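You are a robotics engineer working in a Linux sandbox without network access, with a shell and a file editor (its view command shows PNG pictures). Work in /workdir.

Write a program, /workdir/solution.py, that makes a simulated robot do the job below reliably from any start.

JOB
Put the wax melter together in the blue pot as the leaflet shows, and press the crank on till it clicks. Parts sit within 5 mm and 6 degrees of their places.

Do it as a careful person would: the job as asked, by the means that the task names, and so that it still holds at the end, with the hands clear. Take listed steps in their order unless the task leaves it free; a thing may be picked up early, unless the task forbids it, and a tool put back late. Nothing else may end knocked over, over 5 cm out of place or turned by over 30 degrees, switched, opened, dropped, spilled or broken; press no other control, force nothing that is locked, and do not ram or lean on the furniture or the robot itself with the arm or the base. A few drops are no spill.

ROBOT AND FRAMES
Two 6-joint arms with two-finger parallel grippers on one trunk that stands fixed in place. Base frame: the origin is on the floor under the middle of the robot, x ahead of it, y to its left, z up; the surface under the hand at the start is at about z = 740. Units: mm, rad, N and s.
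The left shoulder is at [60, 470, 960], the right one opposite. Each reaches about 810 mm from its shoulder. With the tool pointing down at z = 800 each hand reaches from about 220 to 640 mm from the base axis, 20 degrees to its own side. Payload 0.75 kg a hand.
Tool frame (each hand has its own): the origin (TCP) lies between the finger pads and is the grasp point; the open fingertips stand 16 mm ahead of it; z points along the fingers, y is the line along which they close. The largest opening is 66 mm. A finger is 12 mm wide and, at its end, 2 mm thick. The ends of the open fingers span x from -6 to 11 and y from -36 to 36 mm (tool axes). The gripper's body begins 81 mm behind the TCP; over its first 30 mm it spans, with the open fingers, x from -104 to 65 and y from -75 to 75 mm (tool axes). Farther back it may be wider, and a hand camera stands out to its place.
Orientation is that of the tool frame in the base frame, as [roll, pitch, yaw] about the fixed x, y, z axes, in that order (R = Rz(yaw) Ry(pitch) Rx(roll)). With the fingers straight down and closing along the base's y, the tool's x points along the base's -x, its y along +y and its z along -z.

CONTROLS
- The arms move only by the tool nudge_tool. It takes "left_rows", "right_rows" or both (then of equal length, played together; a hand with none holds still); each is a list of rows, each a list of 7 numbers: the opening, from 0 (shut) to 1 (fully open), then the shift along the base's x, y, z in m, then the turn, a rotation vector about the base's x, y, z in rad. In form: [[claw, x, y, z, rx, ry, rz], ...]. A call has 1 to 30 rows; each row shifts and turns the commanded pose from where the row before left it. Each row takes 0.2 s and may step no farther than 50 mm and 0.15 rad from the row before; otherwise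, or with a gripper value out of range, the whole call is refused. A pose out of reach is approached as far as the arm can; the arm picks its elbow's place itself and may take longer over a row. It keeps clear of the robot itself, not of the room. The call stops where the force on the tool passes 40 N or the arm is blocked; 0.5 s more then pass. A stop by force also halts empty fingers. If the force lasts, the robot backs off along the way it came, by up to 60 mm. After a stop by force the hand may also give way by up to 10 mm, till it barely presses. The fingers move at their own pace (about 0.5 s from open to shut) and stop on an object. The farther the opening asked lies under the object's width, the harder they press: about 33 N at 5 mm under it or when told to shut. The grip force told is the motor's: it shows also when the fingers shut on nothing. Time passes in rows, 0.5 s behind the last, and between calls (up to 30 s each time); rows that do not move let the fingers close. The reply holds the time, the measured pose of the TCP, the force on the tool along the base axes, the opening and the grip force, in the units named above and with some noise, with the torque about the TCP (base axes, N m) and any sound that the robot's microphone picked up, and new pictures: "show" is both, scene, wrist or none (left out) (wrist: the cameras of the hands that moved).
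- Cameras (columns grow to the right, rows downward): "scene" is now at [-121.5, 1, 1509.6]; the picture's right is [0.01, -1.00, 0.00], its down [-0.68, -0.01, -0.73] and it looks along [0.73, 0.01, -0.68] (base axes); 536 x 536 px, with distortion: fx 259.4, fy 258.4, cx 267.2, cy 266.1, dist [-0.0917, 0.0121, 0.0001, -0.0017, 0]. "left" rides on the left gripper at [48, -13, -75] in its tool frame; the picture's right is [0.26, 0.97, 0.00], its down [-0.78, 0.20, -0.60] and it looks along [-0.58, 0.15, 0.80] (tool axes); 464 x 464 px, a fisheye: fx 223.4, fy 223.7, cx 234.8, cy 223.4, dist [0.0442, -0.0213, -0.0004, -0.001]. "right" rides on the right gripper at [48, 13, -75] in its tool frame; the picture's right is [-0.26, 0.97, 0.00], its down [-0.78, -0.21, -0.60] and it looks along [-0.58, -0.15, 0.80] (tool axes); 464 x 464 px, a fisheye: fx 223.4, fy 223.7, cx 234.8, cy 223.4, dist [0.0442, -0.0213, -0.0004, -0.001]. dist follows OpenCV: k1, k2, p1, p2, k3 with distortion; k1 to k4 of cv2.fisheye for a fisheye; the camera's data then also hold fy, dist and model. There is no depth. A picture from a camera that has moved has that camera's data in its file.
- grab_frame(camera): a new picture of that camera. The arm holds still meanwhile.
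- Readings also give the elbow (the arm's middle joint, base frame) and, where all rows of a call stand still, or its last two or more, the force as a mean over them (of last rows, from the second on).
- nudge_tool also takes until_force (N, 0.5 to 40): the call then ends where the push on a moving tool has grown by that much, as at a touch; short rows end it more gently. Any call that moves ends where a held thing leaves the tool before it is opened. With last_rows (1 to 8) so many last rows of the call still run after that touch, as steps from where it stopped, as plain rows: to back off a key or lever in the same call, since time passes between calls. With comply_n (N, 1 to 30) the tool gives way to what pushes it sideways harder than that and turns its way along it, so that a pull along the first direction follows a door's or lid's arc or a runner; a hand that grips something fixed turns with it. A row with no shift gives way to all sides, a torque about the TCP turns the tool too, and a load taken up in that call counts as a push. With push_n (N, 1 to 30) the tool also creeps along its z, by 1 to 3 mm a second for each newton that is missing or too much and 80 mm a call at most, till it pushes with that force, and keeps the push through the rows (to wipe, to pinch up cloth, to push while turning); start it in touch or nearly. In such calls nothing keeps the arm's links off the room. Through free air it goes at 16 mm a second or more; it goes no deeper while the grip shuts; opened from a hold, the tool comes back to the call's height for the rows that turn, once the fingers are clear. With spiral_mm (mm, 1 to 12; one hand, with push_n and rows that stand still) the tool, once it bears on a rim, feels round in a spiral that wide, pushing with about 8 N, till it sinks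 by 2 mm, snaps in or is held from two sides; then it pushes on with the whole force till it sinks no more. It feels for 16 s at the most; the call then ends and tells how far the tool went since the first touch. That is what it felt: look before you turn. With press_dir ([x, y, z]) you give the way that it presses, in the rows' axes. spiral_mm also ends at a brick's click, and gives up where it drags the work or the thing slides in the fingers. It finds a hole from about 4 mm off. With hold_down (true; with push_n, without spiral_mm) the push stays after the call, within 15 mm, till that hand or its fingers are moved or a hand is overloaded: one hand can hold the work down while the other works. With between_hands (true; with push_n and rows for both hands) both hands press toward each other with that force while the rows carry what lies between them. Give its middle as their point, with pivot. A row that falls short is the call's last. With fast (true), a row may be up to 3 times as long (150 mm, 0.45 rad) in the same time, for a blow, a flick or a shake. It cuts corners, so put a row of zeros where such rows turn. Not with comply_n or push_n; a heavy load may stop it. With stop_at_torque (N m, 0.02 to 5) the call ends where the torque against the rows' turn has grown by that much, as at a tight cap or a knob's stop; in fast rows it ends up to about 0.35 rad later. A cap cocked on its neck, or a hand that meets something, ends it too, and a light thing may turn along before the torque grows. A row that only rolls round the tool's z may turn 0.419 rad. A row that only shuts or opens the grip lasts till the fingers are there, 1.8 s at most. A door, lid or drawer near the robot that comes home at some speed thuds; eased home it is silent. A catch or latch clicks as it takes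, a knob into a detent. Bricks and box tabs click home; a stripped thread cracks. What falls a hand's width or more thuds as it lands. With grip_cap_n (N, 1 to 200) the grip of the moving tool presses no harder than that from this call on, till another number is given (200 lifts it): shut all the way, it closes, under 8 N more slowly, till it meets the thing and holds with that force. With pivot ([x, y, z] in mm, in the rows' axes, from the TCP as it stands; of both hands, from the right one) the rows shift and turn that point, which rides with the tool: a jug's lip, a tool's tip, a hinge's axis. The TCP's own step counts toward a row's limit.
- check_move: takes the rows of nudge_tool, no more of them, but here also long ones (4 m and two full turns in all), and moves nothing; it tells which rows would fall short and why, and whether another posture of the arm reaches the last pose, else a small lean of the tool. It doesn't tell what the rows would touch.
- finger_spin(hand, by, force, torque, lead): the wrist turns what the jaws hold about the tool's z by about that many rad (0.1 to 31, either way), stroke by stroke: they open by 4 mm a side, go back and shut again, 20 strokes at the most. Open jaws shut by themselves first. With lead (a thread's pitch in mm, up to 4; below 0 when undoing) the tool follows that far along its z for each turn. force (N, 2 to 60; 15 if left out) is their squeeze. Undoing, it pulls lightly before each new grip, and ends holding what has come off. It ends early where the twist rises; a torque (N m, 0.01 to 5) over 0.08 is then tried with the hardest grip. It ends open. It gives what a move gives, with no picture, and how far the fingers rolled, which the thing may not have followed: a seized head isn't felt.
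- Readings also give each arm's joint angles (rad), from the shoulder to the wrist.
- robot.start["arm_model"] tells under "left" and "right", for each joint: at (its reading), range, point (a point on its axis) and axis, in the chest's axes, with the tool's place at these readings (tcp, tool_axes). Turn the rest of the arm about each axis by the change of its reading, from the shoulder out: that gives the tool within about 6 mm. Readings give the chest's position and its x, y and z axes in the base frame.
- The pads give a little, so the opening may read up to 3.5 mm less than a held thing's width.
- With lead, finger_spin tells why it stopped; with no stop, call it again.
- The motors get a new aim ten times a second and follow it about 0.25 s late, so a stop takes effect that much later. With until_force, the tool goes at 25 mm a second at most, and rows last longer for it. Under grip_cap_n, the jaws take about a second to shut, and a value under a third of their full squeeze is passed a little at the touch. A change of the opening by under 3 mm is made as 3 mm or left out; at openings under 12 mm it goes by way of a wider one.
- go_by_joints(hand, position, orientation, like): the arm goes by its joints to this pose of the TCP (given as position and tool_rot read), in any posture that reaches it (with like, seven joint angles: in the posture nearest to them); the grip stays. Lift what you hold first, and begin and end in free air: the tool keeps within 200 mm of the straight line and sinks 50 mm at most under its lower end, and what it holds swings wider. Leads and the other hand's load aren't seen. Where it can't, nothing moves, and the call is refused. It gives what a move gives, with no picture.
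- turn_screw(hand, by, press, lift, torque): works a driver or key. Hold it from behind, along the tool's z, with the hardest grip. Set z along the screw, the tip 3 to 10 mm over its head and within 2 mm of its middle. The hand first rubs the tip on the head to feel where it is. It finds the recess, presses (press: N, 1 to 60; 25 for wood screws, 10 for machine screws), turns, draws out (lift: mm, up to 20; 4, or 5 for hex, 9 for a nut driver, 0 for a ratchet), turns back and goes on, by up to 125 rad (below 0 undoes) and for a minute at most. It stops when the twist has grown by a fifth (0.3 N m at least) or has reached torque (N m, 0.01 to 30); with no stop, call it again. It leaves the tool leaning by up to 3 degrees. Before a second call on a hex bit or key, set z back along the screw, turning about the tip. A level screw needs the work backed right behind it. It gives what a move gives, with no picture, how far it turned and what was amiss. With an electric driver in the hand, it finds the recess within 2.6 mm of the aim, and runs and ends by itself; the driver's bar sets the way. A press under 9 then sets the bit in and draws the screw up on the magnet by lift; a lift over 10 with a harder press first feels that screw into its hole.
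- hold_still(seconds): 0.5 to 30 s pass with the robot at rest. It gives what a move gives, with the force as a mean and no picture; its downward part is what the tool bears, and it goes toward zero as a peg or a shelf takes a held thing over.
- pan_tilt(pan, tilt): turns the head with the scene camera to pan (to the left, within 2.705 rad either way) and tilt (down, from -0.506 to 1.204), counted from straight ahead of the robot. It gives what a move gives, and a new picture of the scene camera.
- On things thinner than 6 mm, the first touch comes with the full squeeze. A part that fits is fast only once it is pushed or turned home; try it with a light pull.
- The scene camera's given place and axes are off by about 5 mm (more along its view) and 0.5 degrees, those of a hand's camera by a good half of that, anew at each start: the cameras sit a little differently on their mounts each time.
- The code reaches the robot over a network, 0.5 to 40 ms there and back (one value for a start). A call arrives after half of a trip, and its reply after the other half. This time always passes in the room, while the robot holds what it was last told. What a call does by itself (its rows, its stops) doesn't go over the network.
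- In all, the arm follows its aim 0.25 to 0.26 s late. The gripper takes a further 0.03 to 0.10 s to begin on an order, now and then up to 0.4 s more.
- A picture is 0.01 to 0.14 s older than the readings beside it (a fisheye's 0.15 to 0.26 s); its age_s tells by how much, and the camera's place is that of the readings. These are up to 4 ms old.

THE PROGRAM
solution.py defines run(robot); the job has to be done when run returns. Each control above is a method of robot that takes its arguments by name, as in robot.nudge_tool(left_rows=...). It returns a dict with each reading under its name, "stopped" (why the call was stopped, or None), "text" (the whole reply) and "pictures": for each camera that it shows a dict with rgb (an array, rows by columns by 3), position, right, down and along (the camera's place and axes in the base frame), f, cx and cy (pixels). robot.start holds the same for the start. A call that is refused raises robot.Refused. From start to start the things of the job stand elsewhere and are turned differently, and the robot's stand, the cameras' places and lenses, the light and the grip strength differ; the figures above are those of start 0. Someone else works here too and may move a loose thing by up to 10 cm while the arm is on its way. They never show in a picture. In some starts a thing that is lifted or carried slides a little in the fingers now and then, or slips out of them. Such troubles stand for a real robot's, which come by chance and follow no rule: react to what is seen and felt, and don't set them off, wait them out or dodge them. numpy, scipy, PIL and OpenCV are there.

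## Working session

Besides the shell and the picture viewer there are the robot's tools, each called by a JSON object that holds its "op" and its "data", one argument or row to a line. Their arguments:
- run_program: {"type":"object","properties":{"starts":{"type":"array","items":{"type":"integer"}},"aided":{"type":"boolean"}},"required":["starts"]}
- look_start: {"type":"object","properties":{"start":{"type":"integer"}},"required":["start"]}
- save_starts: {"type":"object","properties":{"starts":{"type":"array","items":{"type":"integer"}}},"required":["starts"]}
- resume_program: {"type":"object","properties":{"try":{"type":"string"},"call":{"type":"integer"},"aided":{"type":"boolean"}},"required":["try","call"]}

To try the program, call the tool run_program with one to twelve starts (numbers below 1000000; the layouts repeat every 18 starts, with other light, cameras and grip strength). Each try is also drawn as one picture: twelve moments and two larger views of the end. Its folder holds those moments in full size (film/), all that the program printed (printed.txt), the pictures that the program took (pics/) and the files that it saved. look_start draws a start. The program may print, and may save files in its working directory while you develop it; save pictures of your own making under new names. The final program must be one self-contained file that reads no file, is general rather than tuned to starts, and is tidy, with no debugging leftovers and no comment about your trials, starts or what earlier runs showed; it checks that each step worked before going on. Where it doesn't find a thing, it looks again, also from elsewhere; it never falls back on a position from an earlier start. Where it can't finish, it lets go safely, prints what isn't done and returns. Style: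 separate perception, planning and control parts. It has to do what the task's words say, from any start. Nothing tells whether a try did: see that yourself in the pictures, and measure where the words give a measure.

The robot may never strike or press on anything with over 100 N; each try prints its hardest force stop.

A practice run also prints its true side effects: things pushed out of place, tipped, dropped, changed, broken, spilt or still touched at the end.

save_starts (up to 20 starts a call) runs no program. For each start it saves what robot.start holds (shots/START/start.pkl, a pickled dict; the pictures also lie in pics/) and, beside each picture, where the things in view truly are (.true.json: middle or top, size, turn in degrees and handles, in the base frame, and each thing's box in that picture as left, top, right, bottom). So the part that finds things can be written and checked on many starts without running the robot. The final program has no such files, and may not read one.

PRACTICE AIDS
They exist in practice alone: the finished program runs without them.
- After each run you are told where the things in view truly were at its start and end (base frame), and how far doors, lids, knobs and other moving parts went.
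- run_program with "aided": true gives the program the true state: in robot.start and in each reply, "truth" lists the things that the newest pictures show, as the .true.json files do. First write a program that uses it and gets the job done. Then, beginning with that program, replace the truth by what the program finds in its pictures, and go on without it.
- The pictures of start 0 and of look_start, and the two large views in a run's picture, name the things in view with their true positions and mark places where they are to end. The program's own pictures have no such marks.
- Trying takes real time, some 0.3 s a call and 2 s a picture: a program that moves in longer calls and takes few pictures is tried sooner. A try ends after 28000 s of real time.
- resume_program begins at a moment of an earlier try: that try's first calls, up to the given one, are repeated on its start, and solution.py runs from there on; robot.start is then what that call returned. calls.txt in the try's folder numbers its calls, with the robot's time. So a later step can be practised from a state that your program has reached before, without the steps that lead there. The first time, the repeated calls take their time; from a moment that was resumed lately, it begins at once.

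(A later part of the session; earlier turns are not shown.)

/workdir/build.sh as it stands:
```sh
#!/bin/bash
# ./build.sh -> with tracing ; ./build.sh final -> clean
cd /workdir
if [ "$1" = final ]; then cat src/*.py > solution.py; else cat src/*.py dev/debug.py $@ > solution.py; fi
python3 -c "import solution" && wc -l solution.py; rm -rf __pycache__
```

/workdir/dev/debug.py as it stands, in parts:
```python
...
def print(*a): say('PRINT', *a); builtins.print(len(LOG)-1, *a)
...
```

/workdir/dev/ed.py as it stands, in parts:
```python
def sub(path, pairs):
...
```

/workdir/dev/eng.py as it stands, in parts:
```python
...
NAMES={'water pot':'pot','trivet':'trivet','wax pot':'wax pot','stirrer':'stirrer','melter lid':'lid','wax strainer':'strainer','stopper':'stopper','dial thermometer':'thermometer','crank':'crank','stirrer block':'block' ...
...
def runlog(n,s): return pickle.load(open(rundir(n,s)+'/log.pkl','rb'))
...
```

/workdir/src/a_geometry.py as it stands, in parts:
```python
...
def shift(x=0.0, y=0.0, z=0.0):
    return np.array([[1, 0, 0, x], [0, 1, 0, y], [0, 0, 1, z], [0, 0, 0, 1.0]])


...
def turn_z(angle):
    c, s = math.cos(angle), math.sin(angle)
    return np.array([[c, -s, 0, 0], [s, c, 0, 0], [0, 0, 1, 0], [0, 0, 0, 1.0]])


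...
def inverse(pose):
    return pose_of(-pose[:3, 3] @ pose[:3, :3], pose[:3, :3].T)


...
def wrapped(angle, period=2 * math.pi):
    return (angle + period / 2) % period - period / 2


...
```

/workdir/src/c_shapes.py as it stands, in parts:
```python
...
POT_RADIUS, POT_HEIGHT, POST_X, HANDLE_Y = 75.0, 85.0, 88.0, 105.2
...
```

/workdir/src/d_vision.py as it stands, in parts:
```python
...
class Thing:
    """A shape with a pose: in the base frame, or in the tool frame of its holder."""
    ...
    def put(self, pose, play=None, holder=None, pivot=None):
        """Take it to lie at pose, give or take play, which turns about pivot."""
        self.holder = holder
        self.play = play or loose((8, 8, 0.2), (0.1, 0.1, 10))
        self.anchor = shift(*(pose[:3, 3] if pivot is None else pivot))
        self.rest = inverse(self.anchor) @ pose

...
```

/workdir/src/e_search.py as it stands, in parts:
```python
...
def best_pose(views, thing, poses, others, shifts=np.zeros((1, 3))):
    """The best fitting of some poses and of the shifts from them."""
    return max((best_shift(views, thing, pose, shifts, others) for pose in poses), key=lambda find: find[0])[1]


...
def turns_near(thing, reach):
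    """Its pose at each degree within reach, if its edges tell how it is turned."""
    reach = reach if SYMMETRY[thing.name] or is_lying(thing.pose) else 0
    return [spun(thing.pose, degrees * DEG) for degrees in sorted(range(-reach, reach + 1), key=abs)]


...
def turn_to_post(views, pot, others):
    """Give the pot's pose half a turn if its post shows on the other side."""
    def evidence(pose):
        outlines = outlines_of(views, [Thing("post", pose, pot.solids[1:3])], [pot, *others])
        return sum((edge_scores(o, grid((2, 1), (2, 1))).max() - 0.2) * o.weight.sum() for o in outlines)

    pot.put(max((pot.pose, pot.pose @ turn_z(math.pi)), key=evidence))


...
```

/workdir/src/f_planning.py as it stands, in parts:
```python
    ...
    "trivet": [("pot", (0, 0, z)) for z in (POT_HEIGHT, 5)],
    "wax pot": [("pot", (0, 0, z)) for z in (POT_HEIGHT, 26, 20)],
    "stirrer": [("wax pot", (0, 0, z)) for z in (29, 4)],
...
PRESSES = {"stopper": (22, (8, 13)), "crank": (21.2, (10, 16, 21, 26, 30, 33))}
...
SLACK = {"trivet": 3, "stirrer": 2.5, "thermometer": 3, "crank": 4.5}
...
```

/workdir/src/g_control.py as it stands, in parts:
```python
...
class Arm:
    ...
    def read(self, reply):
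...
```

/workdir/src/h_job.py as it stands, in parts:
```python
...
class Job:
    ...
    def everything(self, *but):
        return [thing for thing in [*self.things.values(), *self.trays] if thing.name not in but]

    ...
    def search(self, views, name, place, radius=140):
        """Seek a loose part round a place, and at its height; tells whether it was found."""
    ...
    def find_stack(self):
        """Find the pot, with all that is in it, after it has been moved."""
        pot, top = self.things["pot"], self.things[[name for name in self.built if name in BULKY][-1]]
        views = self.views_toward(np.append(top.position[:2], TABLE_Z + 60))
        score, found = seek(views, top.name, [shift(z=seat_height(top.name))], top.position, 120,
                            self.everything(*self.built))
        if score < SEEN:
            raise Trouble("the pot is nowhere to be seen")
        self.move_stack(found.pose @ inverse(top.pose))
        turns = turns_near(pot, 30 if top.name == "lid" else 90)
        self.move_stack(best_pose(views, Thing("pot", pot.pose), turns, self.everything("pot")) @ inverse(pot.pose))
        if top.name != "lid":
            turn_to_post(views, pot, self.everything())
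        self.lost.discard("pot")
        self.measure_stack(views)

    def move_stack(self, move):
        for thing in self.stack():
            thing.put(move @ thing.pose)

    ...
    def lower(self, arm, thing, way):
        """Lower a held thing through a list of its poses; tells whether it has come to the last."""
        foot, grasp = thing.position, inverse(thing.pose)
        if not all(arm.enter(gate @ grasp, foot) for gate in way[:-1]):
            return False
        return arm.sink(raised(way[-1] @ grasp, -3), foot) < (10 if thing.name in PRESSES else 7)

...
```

{"op": "run_program", "data": {
  "starts": [95,96,97,98,99,100,101,110],
  "aided": true
}}

```text
start 95: the program ran to its end; ended at 954 s after 540 calls; force stops 0; side effects: none; picture: runs/020_start95/film.png
truly, at the start (base frame, mm): water pot middle [497.0, -23.0, 807.0], turned 89.0 degrees; trivet middle [374.0, 243.0, 751.0], turned -101.0 degrees; wax pot middle [522.0, 280.0, 791.0], turned -101.0 degrees; stirrer middle [344.0, -262.0, 820.0], turned -93.0 degrees; melter lid middle [482.0, -278.0, 766.0], turned -93.0 degrees; wax strainer middle [522.0, 164.0, 760.0], turned -101.0 degrees; stopper middle [380.0, 354.0, 755.0], turned -101.0 degrees; dial thermometer middle [340.0, -353.0, 784.0], turned -93.0 degrees; crank middle [465.0, -389.0, 753.0], turned 157.0 degrees; pot tray middle [448.0, 258.0, 746.0], turned -101.0 degrees; stirrer block middle [342.0, -292.0, 760.0], turned -93.0 degrees; lid tray middle [437.0, -311.0, 746.0], turned -93.0 degrees
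truly, at the end (base frame, mm): water pot middle [499.0, -23.0, 807.0], turned 88.0 degrees; wax pot middle [509.0, -23.0, 807.0], turned -127.0 degrees; stirrer middle [510.0, -23.0, 835.0], turned -91.0 degrees; melter lid middle [492.0, -22.0, 870.0], turned 88.0 degrees; wax strainer middle [510.0, -58.0, 855.0], turned -169.0 degrees; stopper middle [510.0, -58.0, 874.0], turned -170.0 degrees; dial thermometer middle [512.0, 15.0, 848.0], turned 88.0 degrees; crank middle [538.0, -23.0, 914.0], turned 89.0 degrees; stirrer block middle [340.0, -294.0, 760.0], turned -91.0 degrees; lid tray middle [437.0, -311.0, 746.0], turned -93.0 degrees; pot tray middle [448.0, 258.0, 746.0], turned -101.0 degrees
0 {'stirrer': 1.4779905799707937, 'thermometer': 17.138240971445605}
172 Trying again, as INJECTED stirrer.
346 Trying again, as INJECTED thermometer.
493 ! ['heard: snap']
536 Trying again, as no arm can move the pot to its place.
538 Trying again, as no arm can move the pot to its place.
538 Trying again, as no arm can move the pot to its place.
538 Stopped, as no arm can move the pot to its place. Not done: putting the pot back.
540 clock 953.6 cpu 365 wall 1949

start 96: the program ran to its end; ended at 954 s after 545 calls; force stops 0; side effects: none; picture: runs/020_start96/film.png
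truly, at the start (base frame, mm): water pot middle [505.0, -27.0, 807.0], turned 2.0 degrees; trivet middle [397.0, 203.0, 751.0], turned -89.0 degrees; wax pot middle [534.0, 270.0, 791.0], turned -89.0 degrees; stirrer middle [342.0, -286.0, 820.0], turned -84.0 degrees; melter lid middle [481.0, -282.0, 766.0], turned -84.0 degrees; wax strainer middle [597.0, 153.0, 760.0], turned -10.0 degrees; stopper middle [380.0, 313.0, 755.0], turned -89.0 degrees; dial thermometer middle [352.0, -377.0, 784.0], turned -84.0 degrees; crank middle [507.0, -390.0, 762.0], turned -84.0 degrees; pot tray middle [466.0, 233.0, 746.0], turned -89.0 degrees; stirrer block middle [345.0, -316.0, 760.0], turned -84.0 degrees; lid tray middle [441.0, -321.0, 746.0], turned -84.0 degrees
truly, at the end (base frame, mm): water pot middle [508.0, -27.0, 807.0], turned -5.0 degrees; trivet middle [508.0, -37.0, 752.0], turned -5.0 degrees; wax pot middle [508.0, -39.0, 807.0], turned -158.0 degrees; stirrer middle [508.0, -40.0, 835.0], turned -7.0 degrees; melter lid middle [510.0, -20.0, 871.0], turned -5.0 degrees; wax strainer middle [475.0, -36.0, 855.0], turned 9.0 degrees; stopper middle [476.0, -36.0, 874.0], turned -74.0 degrees; dial thermometer middle [546.0, -43.0, 848.0], turned -6.0 degrees; crank middle [506.0, -67.0, 914.0], turned -3.0 degrees; stirrer block middle [345.0, -317.0, 760.0], turned -84.0 degrees; lid tray middle [441.0, -321.0, 746.0], turned -84.0 degrees
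0 {'stirrer': 10.509501770818181, 'thermometer': 29.334188138085196}
157 lowered wax pot False off 0.6,-1.1,2.9,0.1,0.1,0.2
197 Trying again, as INJECTED stirrer.
259 ! ['stopped in row 7 (right hand): the held thing left the tool; the commanded pose is now the measured one']
259 Trying again, as a move was cut short (stopped in row 7 (right hand): the held thing left the tool; the commanded pose is now the measured one).
412 Trying again, as INJECTED thermometer.
498 ! ['heard: snap']
542 The wax melter is put together.
545 clock 954.4 cpu 352 wall 1920

start 97: the program ran to its end; ended at 908 s after 509 calls; force stops 0; side effects: none; picture: runs/020_start97/film.png
truly, at the start (base frame, mm): water pot middle [447.0, 8.0, 807.0], turned -94.0 degrees; trivet middle [327.0, 241.0, 751.0], turned -91.0 degrees; wax pot middle [466.0, 302.0, 791.0], turned -91.0 degrees; stirrer middle [299.0, -276.0, 820.0], turned -87.0 degrees; melter lid middle [438.0, -279.0, 766.0], turned -87.0 degrees; wax strainer middle [442.0, 185.0, 760.0], turned -106.0 degrees; stopper middle [314.0, 351.0, 755.0], turned -91.0 degrees; dial thermometer middle [304.0, -367.0, 784.0], turned -87.0 degrees; crank middle [488.0, -395.0, 753.0], turned 176.0 degrees; stirrer block middle [300.0, -306.0, 760.0], turned -87.0 degrees; lid tray middle [396.0, -316.0, 746.0], turned -87.0 degrees; pot tray middle [398.0, 268.0, 746.0], turned -91.0 degrees; melter leaflet middle [708.0, 13.0, 873.0], turned -91.0 degrees
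truly, at the end (base frame, mm): water pot middle [445.0, 10.0, 807.0], turned -89.0 degrees; wax pot middle [435.0, 9.0, 807.0], turned -134.0 degrees; melter lid middle [454.0, 10.0, 870.0], turned -89.0 degrees; wax strainer middle [434.0, 43.0, 855.0], turned -150.0 degrees; stopper middle [434.0, 43.0, 874.0], turned -158.0 degrees; dial thermometer middle [436.0, -29.0, 848.0], turned -88.0 degrees; crank middle [408.0, 10.0, 914.0], turned -91.0 degrees; stirrer block middle [298.0, -307.0, 760.0], turned -87.0 degrees; lid tray middle [396.0, -316.0, 746.0], turned -87.0 degrees; pot tray middle [398.0, 267.0, 746.0], turned -91.0 degrees
0 {'stirrer': 4.48485563688082, 'thermometer': 29.592687942980287}
168 Trying again, as INJECTED stirrer.
344 Trying again, as INJECTED thermometer.
435 lowered crank False off 1.4,2.0,12.0,0.2,-0.2,-0.1
464 ! ['heard: snap']
505 The wax melter is put together.
509 clock 907.7 cpu 366 wall 1913

start 98: the program ran to its end; ended at 875 s after 501 calls; force stops 0; side effects: none; picture: runs/020_start98/film.png
truly, at the start (base frame, mm): water pot middle [559.0, -75.0, 807.0], turned -85.0 degrees; trivet middle [438.0, 166.0, 751.0], turned -85.0 degrees; wax pot middle [569.0, 243.0, 791.0], turned -85.0 degrees; stirrer middle [388.0, -327.0, 820.0], turned -88.0 degrees; melter lid middle [527.0, -334.0, 766.0], turned -88.0 degrees; wax strainer middle [582.0, 111.0, 760.0], turned 128.0 degrees; stopper middle [413.0, 275.0, 755.0], turned -85.0 degrees; dial thermometer middle [391.0, -418.0, 784.0], turned -88.0 degrees; crank middle [545.0, -443.0, 762.0], turned -88.0 degrees; pot tray middle [505.0, 201.0, 746.0], turned -85.0 degrees; stirrer block middle [389.0, -357.0, 760.0], turned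 -88.0 degrees; lid tray middle [484.0, -370.0, 746.0], turned -88.0 degrees
truly, at the end (base frame, mm): water pot middle [563.0, -75.0, 807.0], turned -79.0 degrees; trivet middle [553.0, -77.0, 752.0], turned 101.0 degrees; wax pot middle [553.0, -78.0, 807.0], turned -165.0 degrees; melter lid middle [571.0, -74.0, 870.0], turned -79.0 degrees; wax strainer middle [546.0, -44.0, 855.0], turned 92.0 degrees; stopper middle [547.0, -44.0, 874.0], turned -143.0 degrees; dial thermometer middle [559.0, -115.0, 848.0], turned -78.0 degrees; crank middle [525.0, -81.0, 914.0], turned -81.0 degrees; stirrer block middle [389.0, -358.0, 760.0], turned -87.0 degrees; lid tray middle [484.0, -370.0, 746.0], turned -88.0 degrees
0 {'stirrer': 28.632431377734594, 'thermometer': 21.98748576696363}
176 Trying again, as INJECTED stirrer.
362 Trying again, as INJECTED thermometer.
452 ! ['heard: snap']
497 The wax melter is put together.
501 clock 874.8 cpu 343 wall 1858

start 99: the program ran to its end; ended at 1033 s after 576 calls; force stops 0; side effects: none; picture: runs/020_start99/film.png
truly, at the start (base frame, mm): water pot middle [553.0, -33.0, 807.0], turned -178.0 degrees; trivet middle [437.0, 210.0, 751.0], turned -91.0 degrees; wax pot middle [576.0, 272.0, 791.0], turned -91.0 degrees; stirrer middle [403.0, -265.0, 820.0], turned -90.0 degrees; melter lid middle [542.0, -275.0, 766.0], turned -90.0 degrees; wax strainer middle [596.0, 157.0, 760.0], turned -91.0 degrees; stopper middle [423.0, 320.0, 755.0], turned -91.0 degrees; dial thermometer middle [403.0, -356.0, 784.0], turned -90.0 degrees; crank middle [571.0, -385.0, 753.0], turned -116.0 degrees; stirrer block middle [403.0, -295.0, 760.0], turned -90.0 degrees; lid tray middle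 [498.0, -310.0, 746.0], turned -90.0 degrees; pot tray middle [507.0, 237.0, 746.0], turned -91.0 degrees
truly, at the end (base frame, mm): water pot middle [555.0, -32.0, 807.0], turned -177.0 degrees; wax pot middle [555.0, -21.0, 807.0], turned -62.0 degrees; stirrer middle [555.0, -20.0, 835.0], turned -177.0 degrees; melter lid middle [555.0, -39.0, 870.0], turned -177.0 degrees; wax strainer middle [588.0, -18.0, 855.0], turned -72.0 degrees; stopper middle [588.0, -18.0, 874.0], turned -114.0 degrees; dial thermometer middle [515.0, -22.0, 848.0], turned -176.0 degrees; crank middle [553.0, 7.0, 914.0], turned -178.0 degrees; stirrer block middle [401.0, -298.0, 760.0], turned -90.0 degrees; lid tray middle [498.0, -310.0, 746.0], turned -90.0 degrees; pot tray middle [507.0, 237.0, 746.0], turned -91.0 degrees
0 {'stirrer': 7.358877100367572, 'thermometer': 2.6660430066557894}
74 Trying again, as the pot is no longer where it was.
118 ! ['stopped in row 6 (left hand): the held thing left the tool; the commanded pose is now the measured one']
118 Trying again, as a move was cut short (stopped in row 6 (left hand): the held thing left the tool; the commanded pose is now the measured one).
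239 Trying again, as INJECTED stirrer.
426 Trying again, as INJECTED thermometer.
531 ! ['heard: snap']
572 The wax melter is put together.
576 clock 1032.8 cpu 367 wall 1904

start 100: the program ran to its end; ended at 877 s after 486 calls; force stops 0; side effects: none; picture: runs/020_start100/film.png
truly, at the start (base frame, mm): water pot middle [495.0, -13.0, 807.0], turned 129.0 degrees; trivet middle [378.0, 242.0, 751.0], turned -90.0 degrees; wax pot middle [516.0, 306.0, 791.0], turned -90.0 degrees; stirrer middle [326.0, -268.0, 820.0], turned -90.0 degrees; melter lid middle [465.0, -278.0, 766.0], turned -90.0 degrees; wax strainer middle [493.0, 195.0, 760.0], turned -142.0 degrees; stopper middle [363.0, 352.0, 755.0], turned -90.0 degrees; dial thermometer middle [327.0, -359.0, 784.0], turned -90.0 degrees; crank middle [480.0, -388.0, 762.0], turned -90.0 degrees; stirrer block middle [326.0, -298.0, 760.0], turned -90.0 degrees; lid tray middle [421.0, -313.0, 746.0], turned -90.0 degrees; pot tray middle [448.0, 270.0, 746.0], turned -90.0 degrees; melter leaflet middle [792.0, -45.0, 873.0], turned -87.0 degrees
truly, at the end (base frame, mm): water pot middle [502.0, -16.0, 807.0], turned 140.0 degrees; wax pot middle [509.0, -8.0, 807.0], turned -128.0 degrees; melter lid middle [498.0, -22.0, 870.0], turned 140.0 degrees; wax strainer middle [537.0, -29.0, 855.0], turned -137.0 degrees; stopper middle [537.0, -29.0, 874.0], turned -108.0 degrees; dial thermometer middle [481.0, 17.0, 848.0], turned 141.0 degrees; crank middle [528.0, 13.0, 914.0], turned 140.0 degrees; stirrer block middle [324.0, -298.0, 760.0], turned -90.0 degrees; lid tray middle [421.0, -313.0, 746.0], turned -90.0 degrees; pot tray middle [448.0, 270.0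, 746.0], turned -90.0 degrees
0 {'stirrer': 26.43321941163987, 'thermometer': 18.06265435655347}
171 Trying again, as INJECTED stirrer.
348 Trying again, as INJECTED thermometer.
436 ! ['heard: snap']
482 The wax melter is put together.
486 clock 877.0 cpu 339 wall 1711

start 101: the program ran to its end; ended at 1025 s after 572 calls; force stops 0; side effects: none; picture: runs/020_start101/film.png
truly, at the start (base frame, mm): water pot middle [554.0, -4.0, 807.0], turned 110.0 degrees; trivet middle [437.0, 246.0, 751.0], turned -91.0 degrees; wax pot middle [576.0, 307.0, 791.0], turned -91.0 degrees; stirrer middle [386.0, -310.0, 820.0], turned -83.0 degrees; melter lid middle [525.0, -302.0, 766.0], turned -83.0 degrees; wax strainer middle [578.0, 173.0, 760.0], turned 75.0 degrees; stopper middle [424.0, 356.0, 755.0], turned -91.0 degrees; dial thermometer middle [398.0, -400.0, 784.0], turned -83.0 degrees; crank middle [584.0, -392.0, 753.0], turned 31.0 degrees; stirrer block middle [389.0, -340.0, 760.0], turned -83.0 degrees; pot tray middle [507.0, 272.0, 746.0], turned -91.0 degrees; lid tray middle [486.0, -342.0, 746.0], turned -83.0 degrees
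truly, at the end (base frame, mm): water pot middle [554.0, -4.0, 807.0], turned 118.0 degrees; wax pot middle [565.0, 1.0, 807.0], turned -175.0 degrees; melter lid middle [549.0, -8.0, 871.0], turned 118.0 degrees; wax strainer middle [582.0, -29.0, 855.0], turned 35.0 degrees; stopper middle [582.0, -29.0, 874.0], turned -132.0 degrees; dial thermometer middle [548.0, 36.0, 848.0], turned 118.0 degrees; crank middle [590.0, 14.0, 914.0], turned 117.0 degrees; stirrer block middle [389.0, -341.0, 760.0], turned -82.0 degrees; pot tray middle [507.0, 272.0, 746.0], turned -91.0 degrees; lid tray middle [486.0, -342.0, 746.0], turned -83.0 degrees
0 {'stirrer': 27.449368827305992, 'thermometer': 27.54693981132155}
169 Trying again, as INJECTED stirrer.
292 Trying again, as the strainer is no longer where it was.
397 Trying again, as INJECTED thermometer.
529 ! ['heard: snap']
569 The wax melter is put together.
572 clock 1025.2 cpu 362 wall 1971

start 110: the program ran to its end; ended at 1007 s after 548 calls; force stops 0; side effects: none; picture: runs/020_start110/film.png
truly, at the start (base frame, mm): water pot middle [502.0, -67.0, 807.0], turned -179.0 degrees; trivet middle [377.0, 223.0, 751.0], turned -95.0 degrees; wax pot middle [520.0, 275.0, 791.0], turned -95.0 degrees; stirrer middle [343.0, -265.0, 820.0], turned -90.0 degrees; melter lid middle [482.0, -276.0, 766.0], turned -90.0 degrees; wax strainer middle [532.0, 160.0, 760.0], turned -95.0 degrees; stopper middle [372.0, 334.0, 755.0], turned -95.0 degrees; dial thermometer middle [343.0, -356.0, 784.0], turned -90.0 degrees; crank middle [506.0, -395.0, 753.0], turned -41.0 degrees; pot tray middle [449.0, 245.0, 746.0], turned -95.0 degrees; stirrer block middle [343.0, -295.0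, 760.0], turned -90.0 degrees; lid tray middle [438.0, -311.0, 746.0], turned -90.0 degrees
truly, at the end (base frame, mm): water pot middle [501.0, -69.0, 807.0], turned 168.0 degrees; wax pot middle [504.0, -60.0, 807.0], turned -153.0 degrees; stirrer middle [505.0, -59.0, 835.0], turned -14.0 degrees; melter lid middle [501.0, -78.0, 870.0], turned 168.0 degrees; wax strainer middle [539.0, -67.0, 855.0], turned -85.0 degrees; stopper middle [540.0, -67.0, 874.0], turned 96.0 degrees; dial thermometer middle [468.0, -51.0, 848.0], turned 169.0 degrees; crank middle [512.0, -33.0, 914.0], turned 167.0 degrees; stirrer block middle [339.0, -298.0, 760.0], turned -90.0 degrees; lid tray middle [438.0, -311.0, 746.0], turned -90.0 degrees; pot tray middle [449.0, 245.0, 746.0], turned -95.0 degrees
0 {'stirrer': 13.531539579190417, 'thermometer': 19.08205103727741}
167 Trying again, as INJECTED stirrer.
355 Trying again, as the thermometer has turned.
370 Trying again, as INJECTED thermometer.
501 ! ['heard: snap']
544 The wax melter is put together.
548 clock 1006.8 cpu 387 wall 1915
```

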